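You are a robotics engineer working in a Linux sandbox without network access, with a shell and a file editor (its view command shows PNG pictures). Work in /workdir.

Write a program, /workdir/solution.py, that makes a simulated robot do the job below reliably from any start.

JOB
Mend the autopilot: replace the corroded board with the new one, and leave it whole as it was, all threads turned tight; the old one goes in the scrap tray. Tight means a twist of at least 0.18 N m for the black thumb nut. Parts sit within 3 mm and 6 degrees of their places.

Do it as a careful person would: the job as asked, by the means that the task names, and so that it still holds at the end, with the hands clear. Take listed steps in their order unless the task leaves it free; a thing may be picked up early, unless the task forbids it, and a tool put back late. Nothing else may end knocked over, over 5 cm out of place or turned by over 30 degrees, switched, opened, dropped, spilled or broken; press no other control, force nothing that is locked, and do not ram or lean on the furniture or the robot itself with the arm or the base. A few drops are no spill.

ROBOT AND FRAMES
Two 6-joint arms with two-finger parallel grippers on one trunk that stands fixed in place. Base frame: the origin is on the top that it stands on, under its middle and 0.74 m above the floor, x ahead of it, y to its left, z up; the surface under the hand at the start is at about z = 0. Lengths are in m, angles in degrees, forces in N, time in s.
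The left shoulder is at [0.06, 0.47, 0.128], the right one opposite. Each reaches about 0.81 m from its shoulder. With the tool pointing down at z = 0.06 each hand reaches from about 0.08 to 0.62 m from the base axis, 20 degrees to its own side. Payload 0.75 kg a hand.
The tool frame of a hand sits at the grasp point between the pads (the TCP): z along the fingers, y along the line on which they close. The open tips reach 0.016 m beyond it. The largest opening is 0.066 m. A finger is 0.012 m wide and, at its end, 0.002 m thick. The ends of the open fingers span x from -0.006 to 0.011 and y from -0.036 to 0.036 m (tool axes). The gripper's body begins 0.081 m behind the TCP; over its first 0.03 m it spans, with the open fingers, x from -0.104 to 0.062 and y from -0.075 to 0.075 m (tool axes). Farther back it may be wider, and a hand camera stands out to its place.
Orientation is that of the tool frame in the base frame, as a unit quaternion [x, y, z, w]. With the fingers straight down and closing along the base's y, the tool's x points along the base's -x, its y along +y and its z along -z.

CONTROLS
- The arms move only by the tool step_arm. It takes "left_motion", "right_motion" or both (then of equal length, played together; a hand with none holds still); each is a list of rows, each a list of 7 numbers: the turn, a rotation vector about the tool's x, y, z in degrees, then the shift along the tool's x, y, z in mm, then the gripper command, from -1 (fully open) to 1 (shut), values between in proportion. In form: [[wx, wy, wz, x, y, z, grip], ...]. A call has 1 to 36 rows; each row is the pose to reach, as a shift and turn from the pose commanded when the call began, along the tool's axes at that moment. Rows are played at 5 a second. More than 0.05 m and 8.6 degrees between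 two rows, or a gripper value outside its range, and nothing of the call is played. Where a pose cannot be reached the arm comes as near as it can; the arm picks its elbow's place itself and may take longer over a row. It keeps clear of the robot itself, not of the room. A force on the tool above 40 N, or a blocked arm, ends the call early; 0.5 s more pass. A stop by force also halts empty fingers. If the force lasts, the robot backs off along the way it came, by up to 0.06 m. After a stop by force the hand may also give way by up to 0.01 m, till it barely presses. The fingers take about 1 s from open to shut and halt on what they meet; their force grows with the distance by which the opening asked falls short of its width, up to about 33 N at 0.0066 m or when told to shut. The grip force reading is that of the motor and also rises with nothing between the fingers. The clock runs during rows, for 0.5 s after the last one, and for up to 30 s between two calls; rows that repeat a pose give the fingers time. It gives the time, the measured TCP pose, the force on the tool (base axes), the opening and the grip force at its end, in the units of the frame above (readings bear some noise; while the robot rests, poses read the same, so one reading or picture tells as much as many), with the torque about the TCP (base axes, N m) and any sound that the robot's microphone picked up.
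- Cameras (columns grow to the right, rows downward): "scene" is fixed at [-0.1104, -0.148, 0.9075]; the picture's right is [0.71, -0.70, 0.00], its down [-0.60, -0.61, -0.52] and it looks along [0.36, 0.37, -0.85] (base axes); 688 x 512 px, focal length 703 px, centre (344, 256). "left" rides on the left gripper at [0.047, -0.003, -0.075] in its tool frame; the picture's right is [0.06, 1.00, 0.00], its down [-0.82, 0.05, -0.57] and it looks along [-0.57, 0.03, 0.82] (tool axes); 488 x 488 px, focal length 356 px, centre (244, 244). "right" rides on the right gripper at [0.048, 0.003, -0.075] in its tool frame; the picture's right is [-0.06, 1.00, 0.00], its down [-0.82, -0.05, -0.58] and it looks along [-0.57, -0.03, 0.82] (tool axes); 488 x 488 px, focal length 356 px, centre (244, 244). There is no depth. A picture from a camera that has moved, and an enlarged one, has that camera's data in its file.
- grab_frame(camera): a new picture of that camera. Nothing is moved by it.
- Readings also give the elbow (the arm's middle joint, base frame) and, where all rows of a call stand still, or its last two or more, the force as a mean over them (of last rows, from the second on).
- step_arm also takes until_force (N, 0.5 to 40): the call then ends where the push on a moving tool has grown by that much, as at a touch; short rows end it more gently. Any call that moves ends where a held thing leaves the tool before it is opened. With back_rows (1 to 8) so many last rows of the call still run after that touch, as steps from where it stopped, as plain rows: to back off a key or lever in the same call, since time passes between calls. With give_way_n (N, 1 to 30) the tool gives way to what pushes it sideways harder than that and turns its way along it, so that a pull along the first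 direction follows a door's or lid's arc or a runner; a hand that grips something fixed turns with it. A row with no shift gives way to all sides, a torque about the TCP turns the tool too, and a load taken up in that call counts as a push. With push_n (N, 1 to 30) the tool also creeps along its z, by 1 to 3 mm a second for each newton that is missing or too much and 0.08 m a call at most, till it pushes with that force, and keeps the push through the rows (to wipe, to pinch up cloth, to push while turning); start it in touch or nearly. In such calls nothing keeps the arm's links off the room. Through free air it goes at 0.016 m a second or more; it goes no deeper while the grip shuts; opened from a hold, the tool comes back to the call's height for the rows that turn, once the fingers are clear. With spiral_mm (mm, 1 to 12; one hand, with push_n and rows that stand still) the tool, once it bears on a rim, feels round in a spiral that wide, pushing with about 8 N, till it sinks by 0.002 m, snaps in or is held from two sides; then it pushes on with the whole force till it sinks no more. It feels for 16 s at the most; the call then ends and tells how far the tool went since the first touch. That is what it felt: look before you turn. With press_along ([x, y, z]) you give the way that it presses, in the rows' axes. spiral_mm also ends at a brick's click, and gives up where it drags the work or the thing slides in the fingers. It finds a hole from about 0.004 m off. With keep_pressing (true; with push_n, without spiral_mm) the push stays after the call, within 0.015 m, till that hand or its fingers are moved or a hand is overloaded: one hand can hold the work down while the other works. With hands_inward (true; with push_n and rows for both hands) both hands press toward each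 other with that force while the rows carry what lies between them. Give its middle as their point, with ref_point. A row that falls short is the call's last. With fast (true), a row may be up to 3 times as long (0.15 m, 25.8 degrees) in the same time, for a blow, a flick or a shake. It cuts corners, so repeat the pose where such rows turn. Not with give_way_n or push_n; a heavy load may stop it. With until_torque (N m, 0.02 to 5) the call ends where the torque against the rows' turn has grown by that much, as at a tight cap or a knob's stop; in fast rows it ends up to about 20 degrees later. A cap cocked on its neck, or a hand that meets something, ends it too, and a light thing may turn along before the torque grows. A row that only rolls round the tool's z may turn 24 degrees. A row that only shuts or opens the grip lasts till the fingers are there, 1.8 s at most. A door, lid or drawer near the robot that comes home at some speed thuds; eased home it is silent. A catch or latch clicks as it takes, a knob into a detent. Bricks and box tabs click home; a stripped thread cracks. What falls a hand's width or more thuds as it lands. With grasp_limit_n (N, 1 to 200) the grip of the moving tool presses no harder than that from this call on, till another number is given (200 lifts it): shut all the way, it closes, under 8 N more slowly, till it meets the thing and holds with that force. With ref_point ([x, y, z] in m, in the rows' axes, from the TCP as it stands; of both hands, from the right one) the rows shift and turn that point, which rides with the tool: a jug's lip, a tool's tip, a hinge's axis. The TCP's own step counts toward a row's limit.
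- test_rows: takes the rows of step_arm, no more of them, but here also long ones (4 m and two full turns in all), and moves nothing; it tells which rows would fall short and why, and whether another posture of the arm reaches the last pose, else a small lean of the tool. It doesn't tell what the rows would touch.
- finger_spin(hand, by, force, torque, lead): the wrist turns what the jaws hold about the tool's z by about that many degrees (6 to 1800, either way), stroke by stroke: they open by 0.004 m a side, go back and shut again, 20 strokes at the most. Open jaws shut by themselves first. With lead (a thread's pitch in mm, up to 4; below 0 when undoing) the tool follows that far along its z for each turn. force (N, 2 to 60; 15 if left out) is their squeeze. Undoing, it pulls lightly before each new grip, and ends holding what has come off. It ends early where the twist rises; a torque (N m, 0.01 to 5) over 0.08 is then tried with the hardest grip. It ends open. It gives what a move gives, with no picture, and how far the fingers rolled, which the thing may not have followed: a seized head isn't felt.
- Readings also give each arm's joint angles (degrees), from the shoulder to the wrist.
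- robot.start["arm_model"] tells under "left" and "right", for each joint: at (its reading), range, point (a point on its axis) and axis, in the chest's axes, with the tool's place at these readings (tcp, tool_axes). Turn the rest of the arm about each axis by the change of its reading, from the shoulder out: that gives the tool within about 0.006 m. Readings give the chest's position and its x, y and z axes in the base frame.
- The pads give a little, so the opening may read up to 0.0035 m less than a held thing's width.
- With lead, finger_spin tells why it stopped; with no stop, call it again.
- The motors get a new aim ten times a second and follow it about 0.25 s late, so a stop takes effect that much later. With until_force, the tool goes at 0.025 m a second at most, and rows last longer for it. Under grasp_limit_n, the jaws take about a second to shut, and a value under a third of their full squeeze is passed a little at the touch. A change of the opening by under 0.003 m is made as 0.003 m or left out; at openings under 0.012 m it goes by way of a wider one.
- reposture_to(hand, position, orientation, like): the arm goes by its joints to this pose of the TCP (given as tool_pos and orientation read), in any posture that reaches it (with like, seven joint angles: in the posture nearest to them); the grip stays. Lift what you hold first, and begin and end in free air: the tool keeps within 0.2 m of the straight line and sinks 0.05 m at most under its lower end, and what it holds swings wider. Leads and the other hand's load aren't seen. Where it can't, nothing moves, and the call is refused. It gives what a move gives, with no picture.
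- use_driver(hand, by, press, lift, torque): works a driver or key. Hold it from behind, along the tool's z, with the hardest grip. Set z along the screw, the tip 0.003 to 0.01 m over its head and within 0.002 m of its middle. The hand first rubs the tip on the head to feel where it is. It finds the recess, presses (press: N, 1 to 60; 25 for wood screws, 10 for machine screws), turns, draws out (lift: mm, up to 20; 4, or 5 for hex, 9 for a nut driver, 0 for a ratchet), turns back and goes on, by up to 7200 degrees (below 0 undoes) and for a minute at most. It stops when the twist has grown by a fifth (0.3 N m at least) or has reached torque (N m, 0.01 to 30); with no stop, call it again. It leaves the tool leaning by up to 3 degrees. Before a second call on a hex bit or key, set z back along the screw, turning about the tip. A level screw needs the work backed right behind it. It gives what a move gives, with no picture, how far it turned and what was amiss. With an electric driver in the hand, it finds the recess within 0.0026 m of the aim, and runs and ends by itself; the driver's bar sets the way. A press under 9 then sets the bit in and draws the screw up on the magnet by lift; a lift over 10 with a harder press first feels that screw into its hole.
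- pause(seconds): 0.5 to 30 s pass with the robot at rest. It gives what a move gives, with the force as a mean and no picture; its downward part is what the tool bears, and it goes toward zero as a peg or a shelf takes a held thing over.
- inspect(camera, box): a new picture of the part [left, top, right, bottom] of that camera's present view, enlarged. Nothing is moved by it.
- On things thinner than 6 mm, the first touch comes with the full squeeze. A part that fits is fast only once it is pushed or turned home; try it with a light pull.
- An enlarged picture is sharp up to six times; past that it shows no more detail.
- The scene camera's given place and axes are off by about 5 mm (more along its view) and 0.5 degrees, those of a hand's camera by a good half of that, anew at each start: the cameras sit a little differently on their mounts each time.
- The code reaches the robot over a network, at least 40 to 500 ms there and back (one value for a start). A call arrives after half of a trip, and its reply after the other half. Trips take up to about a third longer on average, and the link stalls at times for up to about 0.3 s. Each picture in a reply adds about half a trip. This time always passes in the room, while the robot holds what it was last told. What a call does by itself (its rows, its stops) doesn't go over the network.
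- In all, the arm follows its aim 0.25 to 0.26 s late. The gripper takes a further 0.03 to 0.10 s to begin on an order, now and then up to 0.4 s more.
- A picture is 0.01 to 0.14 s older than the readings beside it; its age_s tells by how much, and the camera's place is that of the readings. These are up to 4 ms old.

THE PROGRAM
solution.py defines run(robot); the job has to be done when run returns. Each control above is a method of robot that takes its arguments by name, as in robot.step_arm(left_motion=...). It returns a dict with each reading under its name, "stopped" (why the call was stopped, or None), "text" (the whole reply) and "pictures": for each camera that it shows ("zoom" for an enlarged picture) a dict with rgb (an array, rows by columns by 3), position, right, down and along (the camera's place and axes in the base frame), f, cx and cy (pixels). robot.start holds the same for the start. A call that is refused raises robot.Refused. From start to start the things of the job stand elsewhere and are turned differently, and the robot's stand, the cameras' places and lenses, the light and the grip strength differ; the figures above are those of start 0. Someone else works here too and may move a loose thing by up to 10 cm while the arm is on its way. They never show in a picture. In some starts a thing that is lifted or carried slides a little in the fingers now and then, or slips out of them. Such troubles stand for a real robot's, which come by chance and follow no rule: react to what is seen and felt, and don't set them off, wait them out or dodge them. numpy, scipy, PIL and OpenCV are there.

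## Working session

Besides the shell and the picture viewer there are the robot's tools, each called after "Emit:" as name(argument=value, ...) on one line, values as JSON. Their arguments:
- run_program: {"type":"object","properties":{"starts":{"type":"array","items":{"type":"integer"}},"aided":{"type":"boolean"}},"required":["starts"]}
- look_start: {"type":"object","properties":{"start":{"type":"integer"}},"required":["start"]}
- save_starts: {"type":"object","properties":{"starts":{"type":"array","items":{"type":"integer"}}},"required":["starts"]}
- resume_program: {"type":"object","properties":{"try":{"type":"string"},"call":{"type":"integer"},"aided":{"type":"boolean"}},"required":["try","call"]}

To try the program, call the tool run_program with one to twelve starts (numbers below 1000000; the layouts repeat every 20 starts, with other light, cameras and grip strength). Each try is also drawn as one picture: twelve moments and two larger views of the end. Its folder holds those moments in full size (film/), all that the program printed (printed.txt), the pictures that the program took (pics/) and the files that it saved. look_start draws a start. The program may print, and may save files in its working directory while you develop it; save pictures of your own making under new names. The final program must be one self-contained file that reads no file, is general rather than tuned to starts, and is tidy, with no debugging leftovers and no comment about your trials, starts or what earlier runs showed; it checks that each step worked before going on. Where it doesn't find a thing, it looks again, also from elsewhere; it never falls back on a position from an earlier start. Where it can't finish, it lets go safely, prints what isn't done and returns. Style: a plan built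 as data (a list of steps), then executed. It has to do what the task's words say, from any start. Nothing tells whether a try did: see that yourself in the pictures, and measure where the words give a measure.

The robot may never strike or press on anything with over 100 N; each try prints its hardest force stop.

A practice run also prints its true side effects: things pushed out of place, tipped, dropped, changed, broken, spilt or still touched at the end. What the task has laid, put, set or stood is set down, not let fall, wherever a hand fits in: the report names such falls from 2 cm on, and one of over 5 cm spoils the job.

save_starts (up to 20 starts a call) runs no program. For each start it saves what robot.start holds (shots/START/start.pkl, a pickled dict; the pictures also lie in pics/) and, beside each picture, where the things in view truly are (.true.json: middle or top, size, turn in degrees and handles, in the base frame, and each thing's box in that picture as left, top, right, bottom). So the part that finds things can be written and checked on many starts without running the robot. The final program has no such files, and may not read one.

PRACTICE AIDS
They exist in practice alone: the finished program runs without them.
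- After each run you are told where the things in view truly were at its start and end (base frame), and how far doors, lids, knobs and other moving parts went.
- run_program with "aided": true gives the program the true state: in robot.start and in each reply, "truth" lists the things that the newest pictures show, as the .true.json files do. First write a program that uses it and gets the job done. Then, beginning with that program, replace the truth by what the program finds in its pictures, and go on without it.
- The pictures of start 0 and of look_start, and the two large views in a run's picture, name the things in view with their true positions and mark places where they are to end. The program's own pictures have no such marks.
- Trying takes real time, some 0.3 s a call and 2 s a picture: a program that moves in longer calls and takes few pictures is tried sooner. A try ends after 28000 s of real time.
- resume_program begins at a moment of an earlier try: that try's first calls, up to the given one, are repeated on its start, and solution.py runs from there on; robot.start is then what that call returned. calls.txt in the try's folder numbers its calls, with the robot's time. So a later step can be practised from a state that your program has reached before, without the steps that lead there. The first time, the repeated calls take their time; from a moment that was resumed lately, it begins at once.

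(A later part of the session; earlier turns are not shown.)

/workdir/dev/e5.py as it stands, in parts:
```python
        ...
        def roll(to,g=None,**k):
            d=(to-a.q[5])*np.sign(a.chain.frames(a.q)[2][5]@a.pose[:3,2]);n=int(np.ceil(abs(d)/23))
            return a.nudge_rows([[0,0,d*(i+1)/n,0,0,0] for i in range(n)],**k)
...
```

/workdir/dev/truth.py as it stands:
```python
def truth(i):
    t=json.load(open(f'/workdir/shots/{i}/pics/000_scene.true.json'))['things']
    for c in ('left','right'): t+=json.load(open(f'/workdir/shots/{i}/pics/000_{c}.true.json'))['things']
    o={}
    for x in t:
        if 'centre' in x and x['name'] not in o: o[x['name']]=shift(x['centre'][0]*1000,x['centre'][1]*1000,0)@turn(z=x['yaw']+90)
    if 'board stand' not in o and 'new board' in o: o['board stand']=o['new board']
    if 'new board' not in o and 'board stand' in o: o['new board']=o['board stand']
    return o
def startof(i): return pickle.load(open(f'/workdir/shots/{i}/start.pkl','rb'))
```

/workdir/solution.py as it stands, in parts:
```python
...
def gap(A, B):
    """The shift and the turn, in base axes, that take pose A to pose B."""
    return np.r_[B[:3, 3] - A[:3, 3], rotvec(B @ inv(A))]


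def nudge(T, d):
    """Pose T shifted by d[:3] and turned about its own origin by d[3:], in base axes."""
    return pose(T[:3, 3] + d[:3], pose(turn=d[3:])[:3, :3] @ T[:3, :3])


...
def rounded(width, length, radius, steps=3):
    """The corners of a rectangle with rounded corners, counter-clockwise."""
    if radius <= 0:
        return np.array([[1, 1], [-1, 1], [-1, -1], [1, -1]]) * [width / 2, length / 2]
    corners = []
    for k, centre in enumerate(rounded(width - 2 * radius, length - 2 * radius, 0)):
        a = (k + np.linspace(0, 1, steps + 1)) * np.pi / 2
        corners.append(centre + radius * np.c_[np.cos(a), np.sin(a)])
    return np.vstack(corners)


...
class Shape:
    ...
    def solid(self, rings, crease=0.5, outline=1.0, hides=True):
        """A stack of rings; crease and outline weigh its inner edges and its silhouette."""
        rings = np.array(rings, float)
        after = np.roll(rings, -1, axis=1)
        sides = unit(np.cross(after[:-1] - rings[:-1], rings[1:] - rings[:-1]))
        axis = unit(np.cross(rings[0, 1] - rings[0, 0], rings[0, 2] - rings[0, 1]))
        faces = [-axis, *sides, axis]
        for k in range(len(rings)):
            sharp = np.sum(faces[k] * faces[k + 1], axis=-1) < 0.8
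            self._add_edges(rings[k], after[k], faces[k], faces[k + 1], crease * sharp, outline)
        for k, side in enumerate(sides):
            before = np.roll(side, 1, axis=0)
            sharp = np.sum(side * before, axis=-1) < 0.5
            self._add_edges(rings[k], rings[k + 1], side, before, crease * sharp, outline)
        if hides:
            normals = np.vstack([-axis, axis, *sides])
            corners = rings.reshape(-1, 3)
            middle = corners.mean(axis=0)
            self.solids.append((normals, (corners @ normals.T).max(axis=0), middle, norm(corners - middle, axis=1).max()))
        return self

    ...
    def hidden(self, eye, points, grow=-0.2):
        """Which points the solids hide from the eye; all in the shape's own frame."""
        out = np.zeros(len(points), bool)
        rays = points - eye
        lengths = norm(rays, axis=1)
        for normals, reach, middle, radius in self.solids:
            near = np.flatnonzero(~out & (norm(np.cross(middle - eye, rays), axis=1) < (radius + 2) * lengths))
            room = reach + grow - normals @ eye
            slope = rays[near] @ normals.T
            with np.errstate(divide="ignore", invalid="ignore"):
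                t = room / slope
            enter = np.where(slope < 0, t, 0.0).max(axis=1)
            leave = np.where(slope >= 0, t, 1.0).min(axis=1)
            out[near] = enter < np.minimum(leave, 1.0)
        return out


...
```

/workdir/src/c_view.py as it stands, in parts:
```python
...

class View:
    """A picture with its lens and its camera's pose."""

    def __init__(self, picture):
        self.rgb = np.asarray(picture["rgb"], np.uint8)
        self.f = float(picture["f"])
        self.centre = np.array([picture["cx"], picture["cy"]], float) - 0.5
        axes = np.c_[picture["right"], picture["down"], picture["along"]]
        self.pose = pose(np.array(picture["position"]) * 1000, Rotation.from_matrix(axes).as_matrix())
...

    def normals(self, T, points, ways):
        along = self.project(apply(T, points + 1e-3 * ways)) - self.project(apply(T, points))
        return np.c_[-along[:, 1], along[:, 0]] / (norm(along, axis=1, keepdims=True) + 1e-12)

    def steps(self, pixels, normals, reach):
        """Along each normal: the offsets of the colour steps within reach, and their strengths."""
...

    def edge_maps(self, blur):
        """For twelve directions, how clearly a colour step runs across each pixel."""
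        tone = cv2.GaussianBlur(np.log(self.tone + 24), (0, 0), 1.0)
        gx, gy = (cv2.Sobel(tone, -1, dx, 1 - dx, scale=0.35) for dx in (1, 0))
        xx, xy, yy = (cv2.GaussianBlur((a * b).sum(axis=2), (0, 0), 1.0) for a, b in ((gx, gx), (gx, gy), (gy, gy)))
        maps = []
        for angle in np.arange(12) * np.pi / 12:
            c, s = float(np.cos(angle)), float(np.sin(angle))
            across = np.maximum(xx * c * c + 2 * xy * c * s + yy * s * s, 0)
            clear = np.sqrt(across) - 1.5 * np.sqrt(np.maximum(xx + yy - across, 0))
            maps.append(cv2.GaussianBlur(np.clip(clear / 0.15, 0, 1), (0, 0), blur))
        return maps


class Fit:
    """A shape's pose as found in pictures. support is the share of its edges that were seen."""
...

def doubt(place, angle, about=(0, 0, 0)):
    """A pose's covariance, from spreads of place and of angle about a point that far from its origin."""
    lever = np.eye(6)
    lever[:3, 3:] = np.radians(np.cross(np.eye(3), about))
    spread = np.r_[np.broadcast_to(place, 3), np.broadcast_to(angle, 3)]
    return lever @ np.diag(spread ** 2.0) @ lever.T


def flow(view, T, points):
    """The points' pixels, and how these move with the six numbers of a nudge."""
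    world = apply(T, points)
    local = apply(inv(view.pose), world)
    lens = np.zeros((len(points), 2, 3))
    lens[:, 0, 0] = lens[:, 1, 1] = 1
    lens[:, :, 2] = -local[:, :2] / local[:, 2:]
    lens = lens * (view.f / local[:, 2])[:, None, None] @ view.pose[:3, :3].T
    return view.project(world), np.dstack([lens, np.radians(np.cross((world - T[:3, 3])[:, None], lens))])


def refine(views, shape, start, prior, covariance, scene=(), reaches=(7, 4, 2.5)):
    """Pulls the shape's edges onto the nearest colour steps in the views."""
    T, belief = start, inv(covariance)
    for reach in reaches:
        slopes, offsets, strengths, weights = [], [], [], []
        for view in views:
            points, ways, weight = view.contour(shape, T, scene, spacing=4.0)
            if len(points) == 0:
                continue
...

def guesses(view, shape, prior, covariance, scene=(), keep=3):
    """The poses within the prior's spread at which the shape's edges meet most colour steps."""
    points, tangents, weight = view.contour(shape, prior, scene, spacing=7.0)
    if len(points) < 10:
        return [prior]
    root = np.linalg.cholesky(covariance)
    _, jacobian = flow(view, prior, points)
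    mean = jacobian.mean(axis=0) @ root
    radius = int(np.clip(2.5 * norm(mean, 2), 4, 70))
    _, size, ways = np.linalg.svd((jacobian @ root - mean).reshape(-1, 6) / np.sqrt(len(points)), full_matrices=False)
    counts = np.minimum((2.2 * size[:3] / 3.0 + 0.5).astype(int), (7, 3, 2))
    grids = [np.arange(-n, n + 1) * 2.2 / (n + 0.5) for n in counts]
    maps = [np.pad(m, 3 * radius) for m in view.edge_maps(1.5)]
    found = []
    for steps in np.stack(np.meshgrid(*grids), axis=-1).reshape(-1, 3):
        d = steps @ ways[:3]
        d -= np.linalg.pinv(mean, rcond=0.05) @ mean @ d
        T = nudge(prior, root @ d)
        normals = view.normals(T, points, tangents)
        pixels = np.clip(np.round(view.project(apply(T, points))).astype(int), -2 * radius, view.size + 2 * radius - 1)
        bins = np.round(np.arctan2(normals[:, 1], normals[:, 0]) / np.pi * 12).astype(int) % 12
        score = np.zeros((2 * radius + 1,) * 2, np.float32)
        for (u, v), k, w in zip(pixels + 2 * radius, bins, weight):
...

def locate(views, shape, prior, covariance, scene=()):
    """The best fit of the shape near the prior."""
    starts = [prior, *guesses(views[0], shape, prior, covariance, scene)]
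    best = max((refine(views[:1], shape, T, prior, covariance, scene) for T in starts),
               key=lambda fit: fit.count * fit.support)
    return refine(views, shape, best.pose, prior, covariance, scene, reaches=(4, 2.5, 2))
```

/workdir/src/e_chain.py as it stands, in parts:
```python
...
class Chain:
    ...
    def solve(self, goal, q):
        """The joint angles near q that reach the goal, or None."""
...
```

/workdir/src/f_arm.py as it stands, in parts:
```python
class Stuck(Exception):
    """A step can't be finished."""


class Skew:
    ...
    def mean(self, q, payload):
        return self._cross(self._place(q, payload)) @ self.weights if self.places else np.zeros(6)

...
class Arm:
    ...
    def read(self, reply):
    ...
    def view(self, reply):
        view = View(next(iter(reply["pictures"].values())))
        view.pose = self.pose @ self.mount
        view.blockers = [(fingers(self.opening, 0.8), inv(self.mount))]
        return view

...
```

View /tmp/m.png

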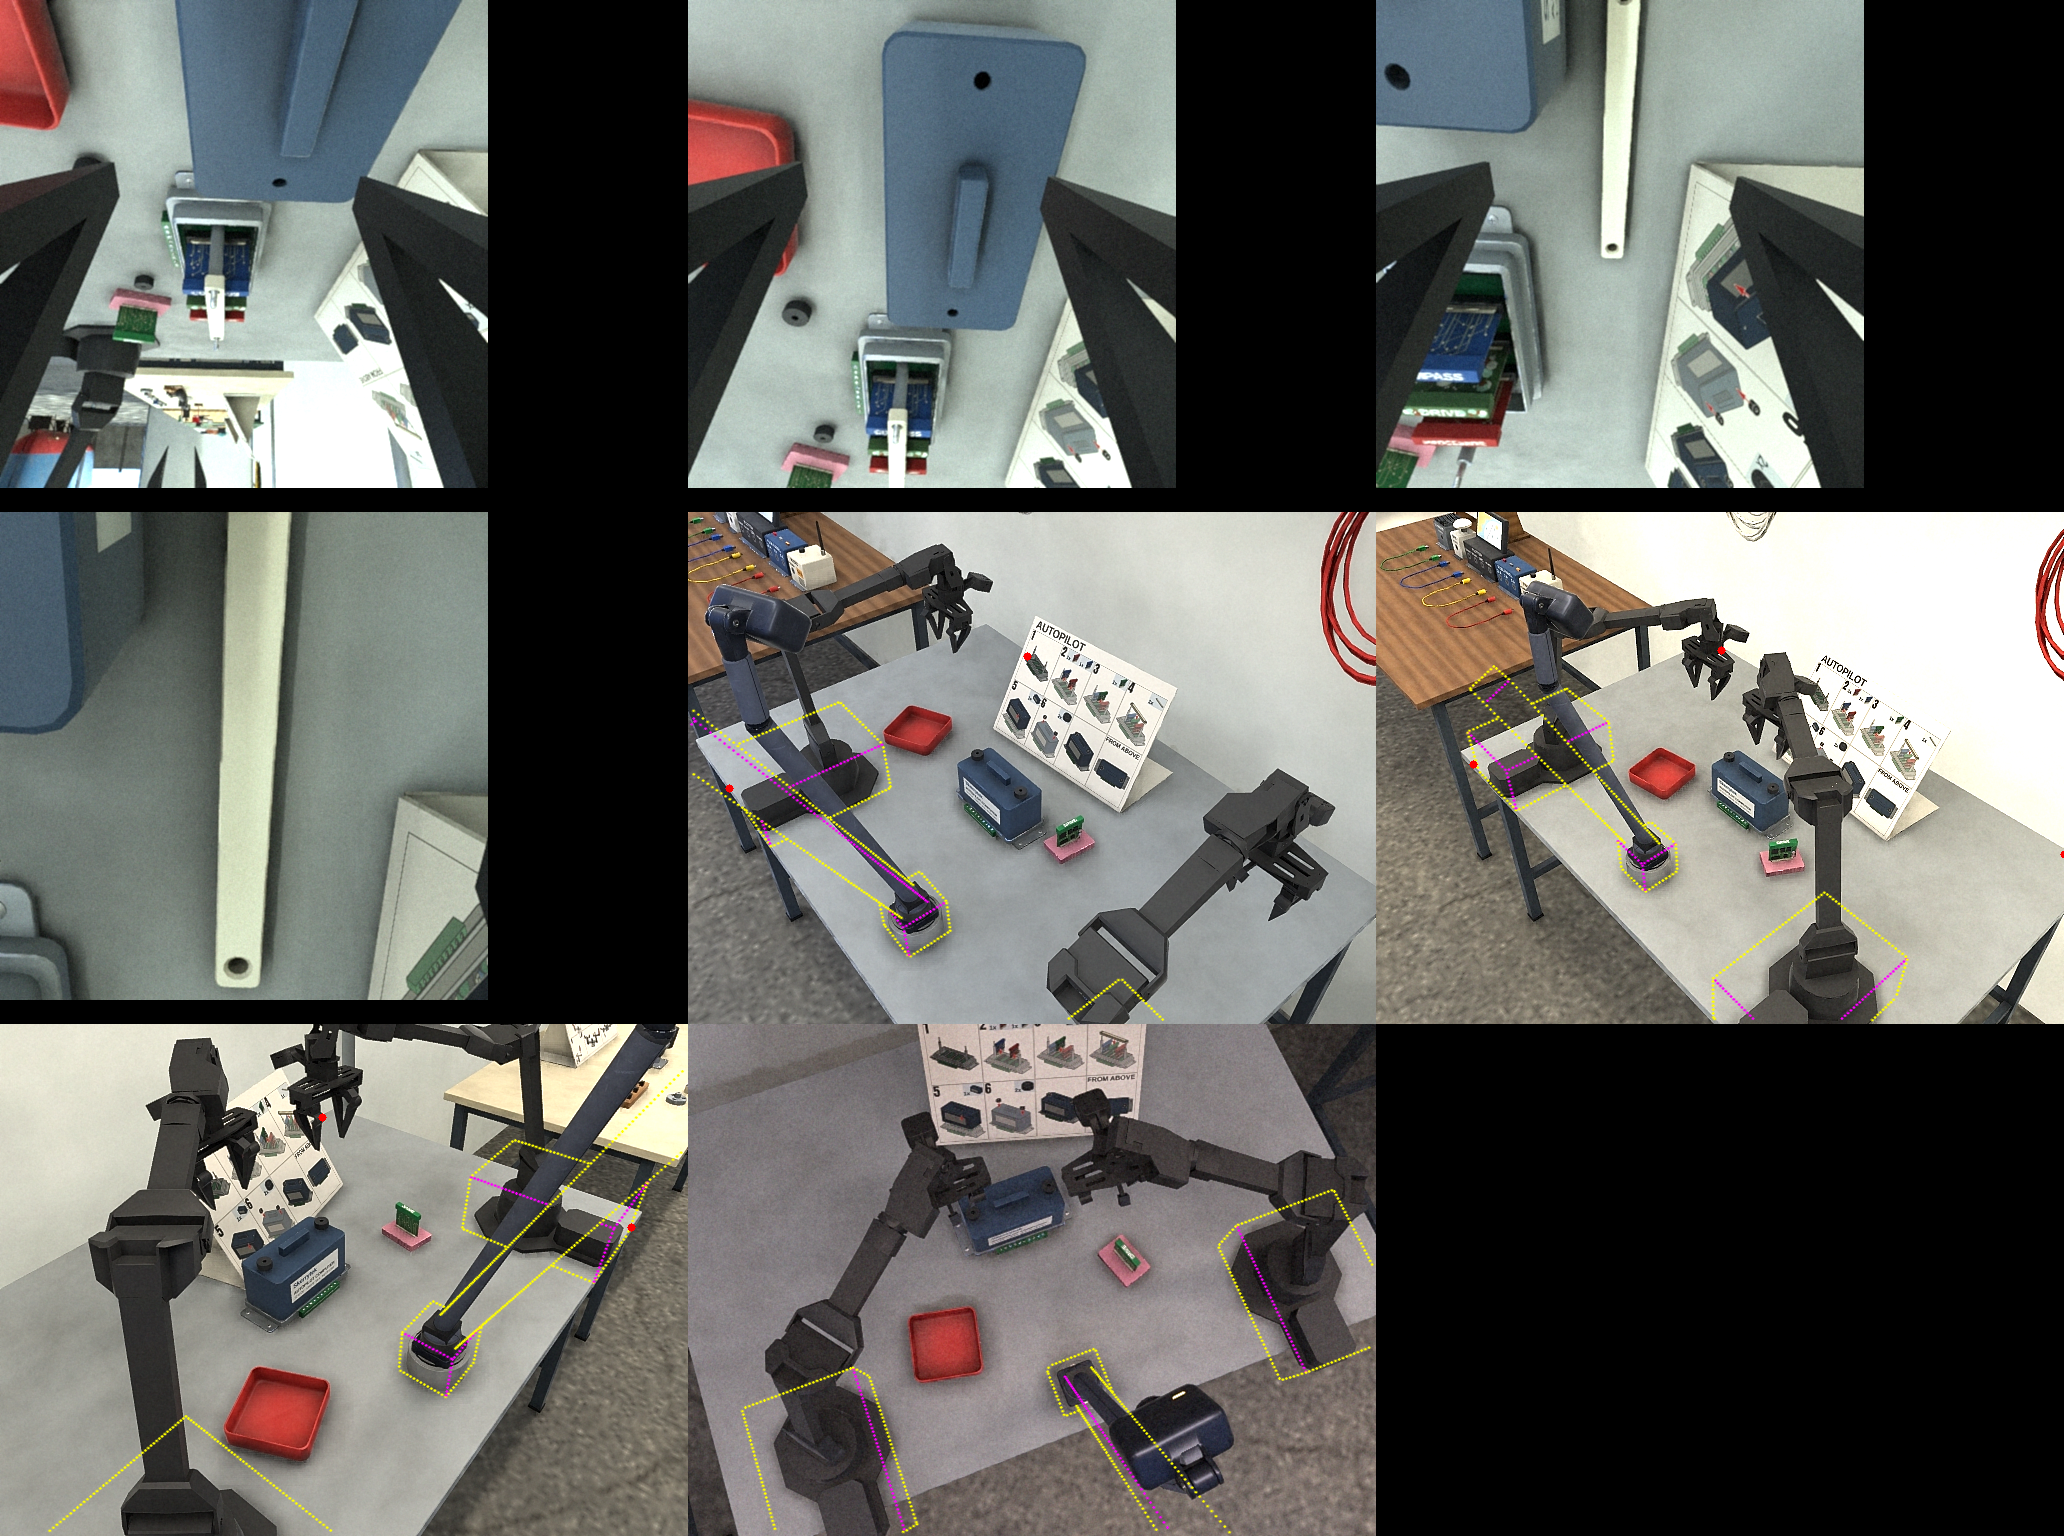

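```bash
cd /workdir; cat > src/a_geom.py <<'E'
"""Mends the autopilot: opens it, swaps the corroded board for the new one and closes it tight.

Lengths are in mm and angles in degrees. Poses are 4 x 4 matrices, often stacks of them.
The job itself is the list PLAN at the end of the file.
"""

from functools import cached_property

import cv2
import numpy as np
from scipy.spatial.transform import Rotation


class Stuck(Exception):
    """A step can't be finished."""


class Mishap(Exception):
    """A try at a step has gone wrong; the step may be tried again."""


# ---------------------------------------------------------------- geometry

UP = np.array([0.0, 0.0, 1.0])
inv = np.linalg.inv
norm = np.linalg.norm


def unit(v):
    return np.asarray(v, float) / norm(v, axis=-1, keepdims=True)


def vector(*parts):
    return np.stack(np.broadcast_arrays(*parts), axis=-1).astype(float)


def grid(*axes):
    return vector(*np.meshgrid(*axes, indexing="ij")).reshape(-1, len(axes))


def spin(turns):
    """Rotation matrices from rotation vectors."""
    turns = np.array(turns, float)
    return Rotation.from_rotvec(turns.reshape(-1, 3), degrees=True).as_matrix().reshape(turns.shape + (3,))


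def pose(place=(0, 0, 0), axes=np.eye(3)):
    T = np.zeros(np.broadcast_shapes(np.shape(place)[:-1], axes.shape[:-2]) + (4, 4))
    T[..., :3, :3], T[..., :3, 3], T[..., 3, 3] = axes, place, 1
    return T


def shift(x=0.0, y=0.0, z=0.0):
    return pose(vector(x, y, z))


def turn(x=0.0, y=0.0, z=0.0):
    return pose(axes=spin(vector(x, y, z)))


def upright(columns):
    """The rotation matrix nearest to these three rounded axes."""
    return Rotation.from_matrix(np.transpose(columns)).as_matrix()


def rotvec(T):
    turns = Rotation.from_matrix(T[..., :3, :3].reshape(-1, 3, 3)).as_rotvec(degrees=True)
    return turns.reshape(T.shape[:-2] + (3,))


def apply(T, points):
    place = T[..., :3, 3] if np.ndim(points) == 1 else T[..., None, :3, 3]
    return np.asarray(points, float) @ np.swapaxes(T[..., :3, :3], -1, -2) + place


def gap(A, B):
    """The shift and the turn, in base axes, that take pose A to pose B."""
    return np.concatenate([B[..., :3, 3] - A[..., :3, 3], rotvec(B @ inv(A))], axis=-1)


def nudge(T, d):
    """Pose T shifted by d[:3] and turned about its own origin by d[3:], in base axes."""
    return pose(T[..., :3, 3] + d[..., :3], spin(d[..., 3:]) @ T[..., :3, :3])


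def near(A, B, distance, angle=180.0):
    d = gap(A, B)
    return norm(d[:3]) < distance and norm(d[3:]) < angle


def yaw_of(T):
    return np.degrees(np.arctan2(T[1, 0] - T[0, 1], T[0, 0] + T[1, 1]))


def flatten(T, rest):
    """The pose nearest to T that is the resting pose, shifted and turned on its level."""
    return shift(*T[:2, 3]) @ turn(z=yaw_of(T @ inv(rest))) @ shift(*-rest[:2, 3]) @ rest


def lever(arm):
    """How a small shift and turn of one point shows at another, that far from it."""
    L = np.eye(6)
    L[:3, 3:] = np.radians(np.cross(np.eye(3), arm)).T
    return L


def doubt(place, angle, about=(0, 0, 0)):
    """A pose's covariance, from spreads of place and of angle about a point that far from its origin."""
    L = lever(-np.asarray(about, float))
    return L @ np.diag(np.r_[np.broadcast_to(place, 3), np.broadcast_to(angle, 3)] ** 2.0) @ L.T


def sliding(distance, angle):
    """The covariance of a thing that may have slid and turned on the table."""
    return doubt((distance, distance, 0.05), (0.05, 0.05, angle))


DOWN = turn(y=180)
E
cat > src/b_shapes.py <<'E'


# ---------------------------------------------------------------- shapes

def rounded(width, length, radius, steps=3):
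    """The corners of a rectangle with rounded corners, counter-clockwise."""
    if radius <= 0:
        return np.array([[1, 1], [-1, 1], [-1, -1], [1, -1]]) * [width / 2, length / 2]
    corners = []
    for k, centre in enumerate(rounded(width - 2 * radius, length - 2 * radius, 0)):
        a = (k + np.linspace(0, 1, steps + 1)) * np.pi / 2
        corners.append(centre + radius * np.c_[np.cos(a), np.sin(a)])
    return np.vstack(corners)


def circle(radius, steps=24):
    a = np.arange(steps) * 2 * np.pi / steps
    return radius * np.c_[np.cos(a), np.sin(a)]


def ring(outline, z, at=(0, 0)):
    return np.c_[np.add(outline, at), np.full(len(outline), float(z))]


def box(low, high, T=np.eye(4)):
    """A box as the pose of its middle and its half sizes."""
    return T @ pose(np.add(low, high) / 2), np.subtract(high, low) / 2


def distances(points, boxes):
    """How far each point lies outside the nearest box; negative inside."""
    least = np.full(points.shape[:-1], np.inf)
    for T, half in boxes:
        beyond = np.abs((points - T[:3, 3]) @ T[:3, :3]) - half
        least = np.minimum(least, norm(np.maximum(beyond, 0), axis=-1) + np.minimum(beyond.max(axis=-1), 0))
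    return least


class Shape:
    """Convex solids, the edges that they show in a picture, and probes: points of a known colour."""

    def __init__(self):
        self.solids, self.boxes, self.probes = [], [], {}
        self.edges = np.zeros((0, 4, 3))
        self.weights = np.zeros((0, 2))

    def _add_edges(self, start, end, first, second, crease, outline):
        rows = np.stack(np.broadcast_arrays(start, end, first, second), axis=1)
        self.edges = np.concatenate([self.edges, rows])
        self.weights = np.concatenate([self.weights, vector(crease, outline, np.zeros(len(rows)))[:, :2]])

    def solid(self, rings, crease=0.3, outline=1.0):
        """A stack of rings; crease and outline weigh its inner edges and its silhouette."""
        rings = np.array(rings, float)
        after = np.roll(rings, -1, axis=1)
        sides = unit(np.cross(after[:-1] - rings[:-1], rings[1:] - rings[:-1]))
        faces = [-UP, *sides, UP]
        for k in range(len(rings)):
            sharp = np.sum(faces[k] * faces[k + 1], axis=-1) < 0.8
            self._add_edges(rings[k], after[k], faces[k], faces[k + 1], crease * sharp, outline)
        for k, side in enumerate(sides):
            before = np.roll(side, 1, axis=0)
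            sharp = np.sum(side * before, axis=-1) < 0.5
            self._add_edges(rings[k], rings[k + 1], side, before, crease * sharp, outline)
        normals, corners = np.vstack([-UP, UP, *sides]), rings.reshape(-1, 3)
        self.solids.append((normals, (corners @ normals.T).max(axis=0)))
        self.boxes.append(box(corners.min(axis=0), corners.max(axis=0)))
        return self

    def block(self, width, length, low, high, radius=0.0, bevel=0.0, at=(0, 0), **weights):
        rings = [ring(rounded(width, length, radius), z, at) for z in (low, high - bevel)]
        if bevel:
            inner = rounded(width - 2 * bevel, length - 2 * bevel, max(radius - bevel, 0.1 * radius))
            rings.append(ring(inner, high, at))
        return self.solid(rings, **weights)

    def rod(self, radius, low, high, bevel=0.0, at=(0, 0), **weights):
        rings = [ring(circle(radius), z, at) for z in (low, high - bevel)]
        if bevel:
            rings.append(ring(circle(radius - bevel), high, at))
        return self.solid(rings, **weights)

    def mark(self, points, normal=UP, weight=1.0):
        """A closed line on a face: the border of a label, the rim of a hole."""
        points = np.array(points, float)
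        self._add_edges(points, np.roll(points, -1, axis=0), normal, normal, weight, 0.0)
        return self

    def probe(self, colour, points):
        self.probes[colour] = np.array(points, float)
        return self

    def join(self, other, T):
        """Adds the solids and edges of another shape that stands at T."""
        edges = other.edges @ T[:3, :3].T
        edges[:, :2] += T[:3, 3]
        self.edges, self.weights = np.concatenate([self.edges, edges]), np.concatenate([self.weights, other.weights])
        for normals, reach in other.solids:
            turned = normals @ T[:3, :3].T
            self.solids.append((turned, reach + turned @ T[:3, 3]))
        self.boxes += [(T @ middle, half) for middle, half in other.boxes]
        return self

    @cached_property
    def frame(self):
        """Points along the edges of its boxes."""
        points = []
        for middle, half in self.boxes:
            marks = grid(*(np.linspace(-1, 1, int(h // 18) + 2) for h in half))
            points.append(apply(middle, marks[np.sum(np.abs(marks) == 1, axis=1) > 1] * half))
        return np.vstack(points)

    def hidden(self, eye, points):
        """Which points the solids hide from the eye; all in the shape's own frame."""
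        out = np.zeros(len(points), bool)
        rays = points - eye
        ways = unit(rays)
        for (normals, reach), (middle, half) in zip(self.solids, self.boxes):
            toward = middle[:3, 3] - eye
            close = np.flatnonzero(~out & (toward @ toward - (ways @ toward) ** 2 < half @ half))
            if len(close):
                slope = rays[close] @ normals.T
                t = (reach - 0.2 - normals @ eye) / np.where(slope == 0, 1e-12, slope)
                enter = np.where(slope < 0, t, 0.0).max(axis=1)
                leave = np.where(slope >= 0, t, 1.0).min(axis=1)
                out[close] = enter < np.minimum(leave, 1.0)
        return out
E
python3 - <<'E'
s=open('/workdir/src_old/c_view.py').read()
a=s.index('class View:');b=s.index('    def normals(self')
head='''HUES = {"red": (-3, 20, 0.6, 9.0), "pink": (15, 18, 0.22, 0.6), "blue": (131, 20, 0.15, 0.8), "green": (-142, 30, 0.2, 9.0)}
TABLE = grid(np.arange(-40, 520, 10), np.arange(-560, 561, 10), [0])


class View:
    """A picture with its lens, its camera's pose and the colour that the table has in this camera."""

    def __init__(self, picture, white=None):
        self.tone = np.asarray(picture["rgb"], np.float32)
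        self.size = np.array(self.tone.shape[1::-1])
        self.f = float(picture["f"])
        self.centre = np.array([picture["cx"], picture["cy"]], float) - 0.5
        axes = upright([picture["right"], picture["down"], picture["along"]])
        self.pose = pose(np.array(picture["position"]) * 1000, axes)
        self.blockers, self.maps = [], {}
        self.logs = np.log(cv2.GaussianBlur(self.tone, (0, 0), 1.0) + 6)
        if white is None:
            u, v = self.project(TABLE[self.sees(TABLE)]).astype(int).T
            light = self.logs[v, u].sum(axis=1)
            white = np.median(self.logs[v, u][light >= np.percentile(light, 40)], axis=0)
        self.white = white

    def project(self, points):
        local = (points - self.pose[:3, 3]) @ self.pose[:3, :3]
        return local[..., :2] / np.maximum(local[..., 2:], 1.0) * self.f + self.centre

    def sees(self, points, scene=(), border=3):
        """Which points lie in the picture, hidden neither by the fingers nor by the scene."""
        pixels, eye = self.project(points), self.pose[:3, 3]
        ok = np.all((pixels > border) & (pixels < self.size - 1 - border), axis=1)
        ok &= (points - eye) @ self.pose[:3, 2] > 10
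        for shape, T in [*[(s, self.pose @ L) for s, L in self.blockers], *scene]:
            back = inv(T)
            ok[ok] = ~shape.hidden(apply(back, eye), apply(back, points[ok]))
        return ok

    @cached_property
    def colours(self):
        """Each pixel's hue, depth of colour and lightness against the table, and whether the fingers leave it free."""
        red, green, blue = cv2.split((self.logs - self.white).astype(np.float32))
        hue, depth = np.degrees(np.arctan2(blue - green, red - green)), np.hypot(red - green, blue - green)
        light = (red + green + blue) / 3
        u, v = self.project(TABLE[self.sees(TABLE)]).astype(int).T
        grey = light[v, u][(depth[v, u] < 0.1) & (light[v, u] > -0.5)]
        light -= np.median(grey) if len(grey) > 20 else 0.0
        coarse = grid(*(np.linspace(4, n - 5, 96) for n in self.size))
        free = self.sees(apply(self.pose, np.c_[(coarse - self.centre) / self.f, np.ones(len(coarse))] * 300))
        free = cv2.resize(free.reshape(96, 96).T.astype(np.float32), tuple(map(int, self.size))) > 0.9
        return hue, depth, light, free

    def evidence(self, colour, points):
        """Per point: 1 where it shows the colour, -1 where it shows bare table, 0 where it may be hidden."""
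        if colour not in self.maps:
            hue, depth, light, free = self.colours
            against = (depth < 0.12) & (light > -0.45)
            if colour in HUES:
                middle, width, least, most = HUES[colour]
                match = (np.abs(hue - middle) < width) & (depth > least) & (depth < most)
            elif colour == "grey":
                match, against = against, ~against
            else:
                match = {"black": (light < -0.6) & (depth < 0.16), "ink": light < -0.15,
                         "cream": (light > 0.12) & (depth < 0.2)}[colour]
            self.maps[colour] = np.pad(np.where(match, 1, -1 * against) * free, 1).astype(np.int8)
        pixels = np.clip(self.project(points) + 1.5, 0, self.size + 1).astype(np.int32)
        return self.maps[colour][pixels[..., 1], pixels[..., 0]]

    def agreement(self, shape, T):
        """How well the colours in view bear out that the shape stands at T, from -1 to 1."""
        marks = [self.evidence(colour, points[self.sees(points)])
                 for colour, points in ((colour, apply(T, points)) for colour, points in shape.probes.items())]
        return min((float(m.mean()) for m in marks if len(m)), default=0.0)

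    def contour(self, shape, T, scene=(), spacing=5.0):
        """The visible edges as points and directions in the shape's frame, with weights."""
        eye = apply(inv(T), self.pose[:3, 3])
        start, end, first, second = shape.edges.transpose(1, 0, 2)
        toward = unit(eye - (start + end) / 2)
        a, b = np.sum(first * toward, axis=1), np.sum(second * toward, axis=1)
        weight = np.where(a * b < 0, shape.weights[:, 1], shape.weights[:, 0] * (np.minimum(a, b) > 0.1))
        pixels = norm(self.project(apply(T, end)) - self.project(apply(T, start)), axis=1)
        total = np.r_[0, np.cumsum(np.minimum(pixels, 1500) * (weight > 0))]
        marks = np.arange(spacing / 2, total[-1], spacing)
        edge = np.searchsorted(total, marks) - 1
        ways = (end - start)[edge]
        points = start[edge] + ways * ((marks - total[edge]) / (total[edge + 1] - total[edge]))[:, None]
        ok = self.sees(apply(T, points), [(shape, T), *scene])
        return points[ok], ways[ok], weight[edge[ok]]

'''
s=s[:a]+head+s[b:]
s=s.replace('''    def edge_maps(self, blur):''','''    @cached_property
    def edge_maps(self):''').replace("(0, 0), blur))","(0, 0), 1.5))").replace("view.edge_maps(1.5)","view.edge_maps")
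a=s.index('def doubt(');b=s.index('def flow(');s=s[:a]+s[b:]
a=s.index('def refine(');b=s.index('def guesses(')
s=s[:a]+'''def refine(view, shape, start, prior, covariance, scene, reaches=(7, 4, 2.5)):
    """Pulls the shape's edges onto the nearest colour steps in the view."""
    T, belief = start, inv(covariance)
    for reach in reaches:
        points, ways, weight = view.contour(shape, T, scene, spacing=4.0)
        if len(points) < 12:
            return Fit(start)
        normals = view.normals(T, points, ways)
        pixels, jacobian = flow(view, T, points)
        slope = np.einsum("ni,nij->nj", normals, jacobian)
        offset, strength = view.steps(pixels, normals, reach)
        best = np.argsort(-strength, axis=1)[:, :3]
        offset, strength = np.take_along_axis(offset, best, 1), np.take_along_axis(strength, best, 1)
        clear = np.clip((strength - 0.04) / 0.14, 0, 1)
        drift, d, rows = gap(prior, T), np.zeros(6), np.arange(len(weight))
        for width in reach * np.array([0.7, 0.5, 0.4, 0.3, 0.25, 0.25]):
            miss = offset - (slope @ d)[:, None]
            trust = clear * (strength / (strength.max(axis=1, keepdims=True) + 1e-9)) / (1 + (miss / width) ** 2) ** 2
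            pick = trust.argmax(axis=1)
            w = weight * trust[rows, pick] / max(1.0, width) ** 2
            information = (slope * w[:, None]).T @ slope
            d = np.linalg.solve(information + belief, (slope * w[:, None]).T @ offset[rows, pick] - belief @ drift)
        T = nudge(T, d)
    seen = (clear * np.exp(-(miss / 1.2) ** 2)).max(axis=1)
    return Fit(T, float(weight @ seen / weight.sum()), float(weight @ seen), information)


'''+s[b:]
s=s.replace("def guesses(view, shape, prior, covariance, scene=(), keep=3)","def guesses(view, shape, prior, covariance, scene, keep=3)").replace("        return [prior]\n","        return []\n")
s=s.replace("for steps in np.stack(np.meshgrid(*grids), axis=-1).reshape(-1, 3):","for steps in grid(*marks):").replace("    grids = [np.arange","    marks = [np.arange")
a=s.index('def locate(')
s=s[:a]+'''def locate(view, shape, prior, covariance, scene=()):
    """The best fit of the shape's edges near the prior."""
    starts = [prior, *guesses(view, shape, prior, covariance, scene)]
    best = max((refine(view, shape, T, prior, covariance, scene) for T in starts), key=lambda fit: fit.count * fit.support)
    return refine(view, shape, best.pose, prior, covariance, scene, reaches=(4, 2.5, 2))


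def scan(view, shape, starts, places, keep=3):
    """Of all starts shifted to all places, the distinct poses at which the probes meet their colours best."""
    score = np.zeros((len(starts), len(places)))
    for colour, points in shape.probes.items():
        for k, probes in enumerate(apply(starts, points)):
            score[k] += view.evidence(colour, places[:, None] + probes).mean(axis=1) / len(shape.probes)
    found = []
    while len(found) < keep and score.size and score.max() > 0.3:
        k, n = np.unravel_index(score.argmax(), score.shape)
        alike = np.outer(norm(gap(starts[k], starts)[:, 3:], axis=1) < 25, norm(places - places[n], axis=1) < 25)
        middle = np.nonzero(alike & (score > score.max() - 0.03))
        k = middle[0][len(middle[0]) // 2]
        found.append((float(score.max()), pose(places[middle[1]].mean(axis=0)) @ starts[k]))
        score[alike] = -1
    return found
'''
open('/workdir/src/c_view.py','w').write(s)
E
cat > src/d_models.py <<'E'


# ---------------------------------------------------------------- the things' shapes

STUDS = (76, -76)
SLOTS = (0, 42, -42)
TRAY_FLOOR = 4.0


def fingers_shape(opening, margin=0.0):
    """Both fingers in the tool frame; with a margin, all that the gripper may hide."""
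    shape = Shape()
    for side in (-1, 1):
        def section(z, x0, x1, y0, y1):
            outline = rounded(x1 - x0 + 2 * margin, y1 - y0 + 2 * margin, 0)
            return ring(outline, z, ((x0 + x1) / 2, side * (opening + y0 + y1) / 2))
        shape.solid([section(-58.3, -28.0, 23.55, 7.41, 33.98), section(15.5 + margin, -1.25, 8.69, -0.07, 1.7)], crease=0)
    return shape


def autopilot_shape():
    """The fixed part; its probes are those of the closed autopilot."""
    shape = Shape().block(79.3, 235.4, 0, 4.2, 6, crease=0, outline=0.5).block(100, 194.4, 0, 16, 10.6, 0.8, outline=0.5)
    shape.block(10, 107.4, 0, 14.7, at=(-55, 0), crease=0.5)
    shape.block(86, 180, 16, 35.8, 6.2, 3, outline=0.5).mark(ring(rounded(77.5, 171.5, 2.5), 35.8))
    for at in grid([-27, 27], [-108, 108]):
        shape.mark(ring(circle(3.9, 12), 4.6, at), weight=0.5)
    for y in STUDS:
        shape.rod(6.1, 35.8, 86.7, at=(0, y), outline=0.5).rod(3, 86.7, 113, 1, at=(0, y))
    return shape.probe("blue", cover_shape().probes["blue"] + (0, 0, 16)).probe("green", grid([-56], range(-48, 49, 12), [7]))


def cover_shape():
    shape = Shape().block(94, 188, 0, 88, 10, 2).block(12.7, 70, 88, 108, 1.7, 0.5, outline=0.5)
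    shape.mark([(-47.4, -65.2, 23.8), (-47.4, 65.2, 23.8), (-47.4, 65.2, 68.3), (-47.4, -65.2, 68.3)], (-1, 0, 0), 1.5)
    for y in STUDS:
        shape.mark(ring(circle(4, 12), 88, (0, y)))
    return shape.probe("blue", np.r_[grid([-39, 0, 39], [-84, -42, 0, 42, 84], [82]), grid([-39, 39], [-84, 84], [8, 45])])


def bar_shape():
    shape = Shape().block(16, 170, 0, 12, 2.9, 0.6)
    for y in STUDS:
        shape.mark(ring(circle(5.3, 12), 12, (0, y)))
    shape.probe("grey", np.r_[grid([-26, 26], [-70, 0, 70], [6]), grid([0], [-104, 104], [6])])
    return shape.probe("cream", grid([0], np.linspace(-66, 66, 13), [6]))


def nut_shape():
    shape = Shape().rod(9.5, 0, 3.5, outline=0.5).rod(13.3, 3.5, 16, crease=0.5).mark(ring(circle(3.3), 16))
    return shape.probe("black", ring(circle(8, 8), 10)).probe("grey", ring(circle(26, 10), 10))


def board_shape():
    """The plug points down; the lettering on the handle reads toward +x."""
    shape = Shape().block(64, 12, 54.7, 66, 0.8, 0.6).block(64, 1.65, 12.1, 54.7, crease=0, outline=0.5)
    plug = [(28.2, 4.1), (-28.2, 4.1), (-24.05, -4.1), (24.05, -4.1)]
    shape.solid([ring(plug, 0), ring(plug, 12.1)], crease=0, outline=0.3)
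    return shape.probe("green", np.r_[grid([-28, -24, 24, 28], [0], [57, 62]), grid([-27, 27], [0], [20, 35, 48])])


def stand_shape():
    return Shape().block(90.7, 64.6, 0, 14.5, 4.3, 0.7).probe("pink", grid([-38, -19, 0, 19, 38], [-26, -14, 14, 26], [10]))


def tray_shape():
    shape = Shape().solid([ring(rounded(size, size, size / 2 - 48), z) for size, z in ((118, 0), (126, 5), (130, 35))])
    return shape.probe("red", np.r_[grid(*[[-55, -25, 25, 55]] * 2, [28]), grid([-48, 48], [-48, 48], [6])])


def leaflet_shape():
    """A printed sheet that leans back on its foot; the probes lie on its figures and on blank paper."""
    sheet = Shape().block(420, 305, -2, 0, at=(0, 152.5), crease=1.0)
    for u, v in grid([-151.5, -50.5, 50.5, 151.5], [74, 206]):
        sheet.mark(ring(rounded(101, 132, 0), 0, (u, v)), weight=0.3)
    lean = shift(x=-96.5) @ turn(y=30) @ turn(z=-90) @ turn(x=90)
    ink = [(-170, 205), (-140, 195), (-62, 214), (-38, 202), (54, 213), (-175, 88), (-150, 85), (-125, 62),
           (-15, 126), (25, 95), (50, 85), (76, 64), (122, 76), (150, 66), (180, 56)]
    blank = np.r_[grid([10, 70, 130, 190], [290]), grid([-185, -85, 15, 115], [155]), grid([20, 80, 120, 185], [22]),
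                  [(-125, 250), (-150, 255), (45, 250), (75, 125), (125, 105), (180, 105), (-60, 122), (185, 232)]]
    shape = Shape().join(sheet, lean).block(193, 420, 0, 2, crease=0, outline=0)
    return shape.probe("ink", apply(lean, ring(ink, 0))).probe("cream", apply(lean, ring(blank, 0)))


def fixtures():
    """The table, the trunk and the arms' feet, as boxes."""
    return [box((-900, -900, -200), (900, 900, 0)), box((-45, -45, 0), (45, 45, 90)),
            box((-25, -25, 0), (25, 25, 600), shift(z=70) @ turn(y=-19)),
            *(box((-130, y - 100, 0), (160, y + 100, 100)) for y in (470, -470))]
E
cat > /tmp/a.py <<'E'
import pickle,json,glob,time
exec(''.join(open(f).read() for f in sorted(glob.glob('/workdir/src/[a-d]_*.py'))));exec(open('dev/truth.py').read())
np.set_printoptions(precision=1,suppress=True,linewidth=200)
ap=autopilot_shape().join(cover_shape(),shift(z=16))
for y in STUDS: ap.join(nut_shape(),shift(0,y,104))
S={'autopilot cover':(ap,360),'scrap tray':(tray_shape(),90),'board stand':(stand_shape().join(board_shape(),shift(z=5)),180),'leaflet':(leaflet_shape(),360)}
for i in range(20):
    v=View(startof(i)['pictures']['scene']);t=truth(i);o=[]
    for n,(s,per) in S.items():
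        t0=time.time()
        starts=turn(z=np.arange(0,per,10.)) if n!='leaflet' else turn(z=np.arange(-40,41,5.))
        places=grid(np.arange(0,520,8),np.arange(-560,561,8),[0]) if n!='leaflet' else grid(np.arange(350,760,8),np.arange(-400,401,8),[0])
        c=scan(v,s,starts,places);t1=time.time()
        fits=[(sc,locate(v,s,T,sliding(7,4))) for sc,T in c]
        if not fits or n not in t: o.append(f'{n[:5]} none'.ljust(44));continue
        sc,f=max(fits,key=lambda x:x[0]+x[1].support);d=gap(t[n],f.pose)
        o.append(f'{n[:5]} {sc:.2f} {f.support:.2f} {f.count:4.0f} {v.agreement(s,f.pose):.2f} ({d[0]:4.0f}{d[1]:4.0f}{(d[5]+per/2)%per-per/2:4.0f}) {t1-t0:.1f} {time.time()-t1:.1f}')
    print(i,' | '.join(o))
E
python3 /tmp/a.py
```

```text
0 autop 0.91 0.81  349 0.83 (  -2  -3   0) 1.0 0.6 | scrap 1.00 0.86   75 1.00 (  -5  -7   0) 0.1 0.2 | board 0.95 0.83  113 0.85 (  -1  -3  -0) 0.2 0.2 | leafl 0.70 0.55  216 0.50 (  -1  -2   0) 0.2 0.6
1 autop 0.98 0.86  241 0.96 (  -6  -2   0) 0.9 0.5 | scrap 1.00 0.79   73 1.00 (  -5  -3  -0) 0.1 0.2 | board 0.75 0.55   34 0.65 (  -5   4 -16) 0.2 0.2 | leafl 0.93 0.46  143 0.65 ( -13  -1   1) 0.2 0.4
2 autop 0.93 0.60  260 0.91 ( -15 -10   0) 0.9 0.6 | scrap 1.00 0.55   43 1.00 ( -17 -18  -1) 0.1 0.2 | board 1.00 0.65   76 0.95 ( -15  -5   0) 0.2 0.2 | leafl 0.90 0.55  235 0.70 ( -20 -11  -1) 0.2 0.5
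3 autop 1.00 0.81  246 0.91 (  -0 -14   0) 0.9 0.5 | scrap 1.00 0.85   70 1.00 (  -4 -10  -0) 0.1 0.2 | board 0.75 0.88   66 0.70 (   0 -19  -0) 0.2 0.2 | leafl 0.93 0.51  194 0.74 (   6 -19   1) 0.2 0.5
4 autop 0.98 0.60  233 0.96 ( -14 -11  -0) 0.9 0.6 | scrap 0.95 0.52   40 0.70 ( -15 -17   1) 0.1 0.1 | board 1.00 0.67   78 1.00 ( -12  -6  -1) 0.2 0.2 | leafl 0.78 0.47  195 0.55 ( -18 -13  -2) 0.2 0.6
5 autop 0.96 0.86  251 0.91 (  -8  -5   0) 0.8 0.5 | scrap 0.60 0.48   35 0.55 (  -9  -2   1) 0.1 0.1 | board 0.65 0.86   62 0.60 (  -7  -6   1) 0.2 0.2 | leafl 0.93 0.72  277 0.85 ( -10  -5   0) 0.2 0.4
6 autop 0.98 0.84  180 0.91 (   9  10  -0) 0.9 0.4 | scrap 1.00 0.93   47 1.00 (   8   9  -0) 0.1 0.1 | board 0.70 0.84   55 0.65 (   8   9  -2) 0.2 0.2 | leafl 0.97 0.52  163 0.85 (   7  11   2) 0.2 0.3
7 autop 0.96 0.82  261 0.91 (   0  -8   0) 0.6 0.4 | scrap 1.00 0.90   53 1.00 (  -1  -9   0) 0.1 0.1 | board 0.80 0.74   87 0.75 (  -1  -8  -0) 0.2 0.2 | leafl 0.88 0.53  179 0.75 (   3  -4   0) 0.2 0.5
8 autop 0.81 0.75  286 0.70 ( -16  15   0) 0.7 0.3 | scrap 1.00 0.72   58 1.00 ( -14  13   1) 0.1 0.1 | board 0.85 0.78   93 0.80 ( -14  15   1) 0.2 0.1 | leafl 0.97 0.57  226 0.95 ( -20  17  -1) 0.2 0.4
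9 autop 1.00 0.75  318 0.96 ( -17  -3   0) 0.6 0.4 | scrap 1.00 0.71   54 1.00 ( -22  -9   0) 0.1 0.1 | board 0.75 0.75  107 0.65 ( -14   0   1) 0.2 0.2 | leafl 0.82 0.50  229 0.55 ( -17   1   1) 0.2 0.3
10 autop 0.98 0.80  342 0.91 (   4  -1  -0) 0.7 0.4 | scrap 1.00 0.83   62 1.00 (   6   1  -1) 0.1 0.1 | board 0.70 0.81  106 0.65 (   2  -4  -1) 0.2 0.1 | leafl 0.75 0.53  234 0.44 (   8   0   1) 0.2 0.5
11 autop 1.00 0.83  345 0.91 (  -8  -6  -0) 0.7 0.4 | scrap 1.00 0.72   59 0.95 (  -9  -8   0) 0.1 0.1 | board 0.75 0.85  114 0.70 (  -9  -6  -1) 0.2 0.2 | leafl 0.93 0.59  247 0.70 (  -2  -7  -0) 0.2 0.3
12 autop 0.98 0.77  297 0.91 (   9  -6  -0) 0.5 0.4 | scrap 0.75 0.54   43 0.70 (  11  -4   1) 0.1 0.1 | board 0.90 0.81  109 0.85 (   5  -7  -0) 0.2 0.2 | leafl 0.93 0.61  231 0.84 (  21  -2  -1) 0.2 0.4
13 autop 0.91 0.77  227 0.78 (  -1  12   0) 0.6 0.3 | scrap 1.00 0.84   54 1.00 (  -5  11   1) 0.1 0.1 | board 0.80 0.85   75 0.80 (  -1  12   1) 0.2 0.1 | leafl 0.85 0.69  152 0.80 (   3  14   1) 0.2 0.3
14 autop 0.98 0.85  203 0.91 (  10  10  -0) 0.6 0.3 | scrap 1.00 0.91   46 1.00 (  10  12   1) 0.1 0.1 | board 0.70 0.90   63 0.65 (   9   9   1) 0.2 0.1 | leafl 1.00 0.80  260 1.00 (  14  11   0) 0.2 0.3
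15 autop 0.71 0.69  197 0.83 (   7   1  -1) 0.7 0.5 | scrap 0.40 0.45   36 0.15 (  55 -22   3) 0.1 0.2 | board 0.70 0.74   99 0.65 (   5   2  -1) 0.3 0.2 | leafl 0.95 0.63  288 1.00 (   9   4  -1) 0.3 1.0
16 autop 0.91 0.82  235 0.78 (   3  -0   0) 0.8 0.3 | scrap 0.55 0.53   40 0.50 (   2   4   1) 0.1 0.1 | board 0.70 0.89   61 0.70 (   4  -2  -0) 0.2 0.1 | leafl 0.80 0.70  307 0.55 (   4   2   0) 0.2 0.3
17 autop 1.00 0.80  250 0.96 ( -12   9  -0) 0.6 0.4 | scrap 1.00 0.85   79 1.00 ( -11   7  -1) 0.1 0.1 | board 0.40 0.36   24 0.30 ( -29  11 -90) 0.2 0.0 | leafl 0.88 0.60  222 0.75 ( -10   3  -1) 0.2 0.3
18 autop 0.85 0.76  262 0.65 (   1  11  -1) 0.6 0.4 | scrap 1.00 0.82   64 1.00 (   3  11  -0) 0.1 0.1 | board 0.90 0.85   80 0.75 (  -2  10  -1) 0.2 0.1 | leafl 0.82 0.56  141 0.92 (   4  10  -0) 0.2 0.3
19 autop 0.93 0.71  241 0.87 (  16 -17  -1) 0.6 0.4 | scrap 0.55 0.44   46 0.50 (  14  -8  -2) 0.1 0.1 | board 1.00 0.84   78 0.65 (  13 -19   1) 0.2 0.1 | leafl 0.80 0.43  178 0.55 (  25 -18  -1) 0.2 0.4
```

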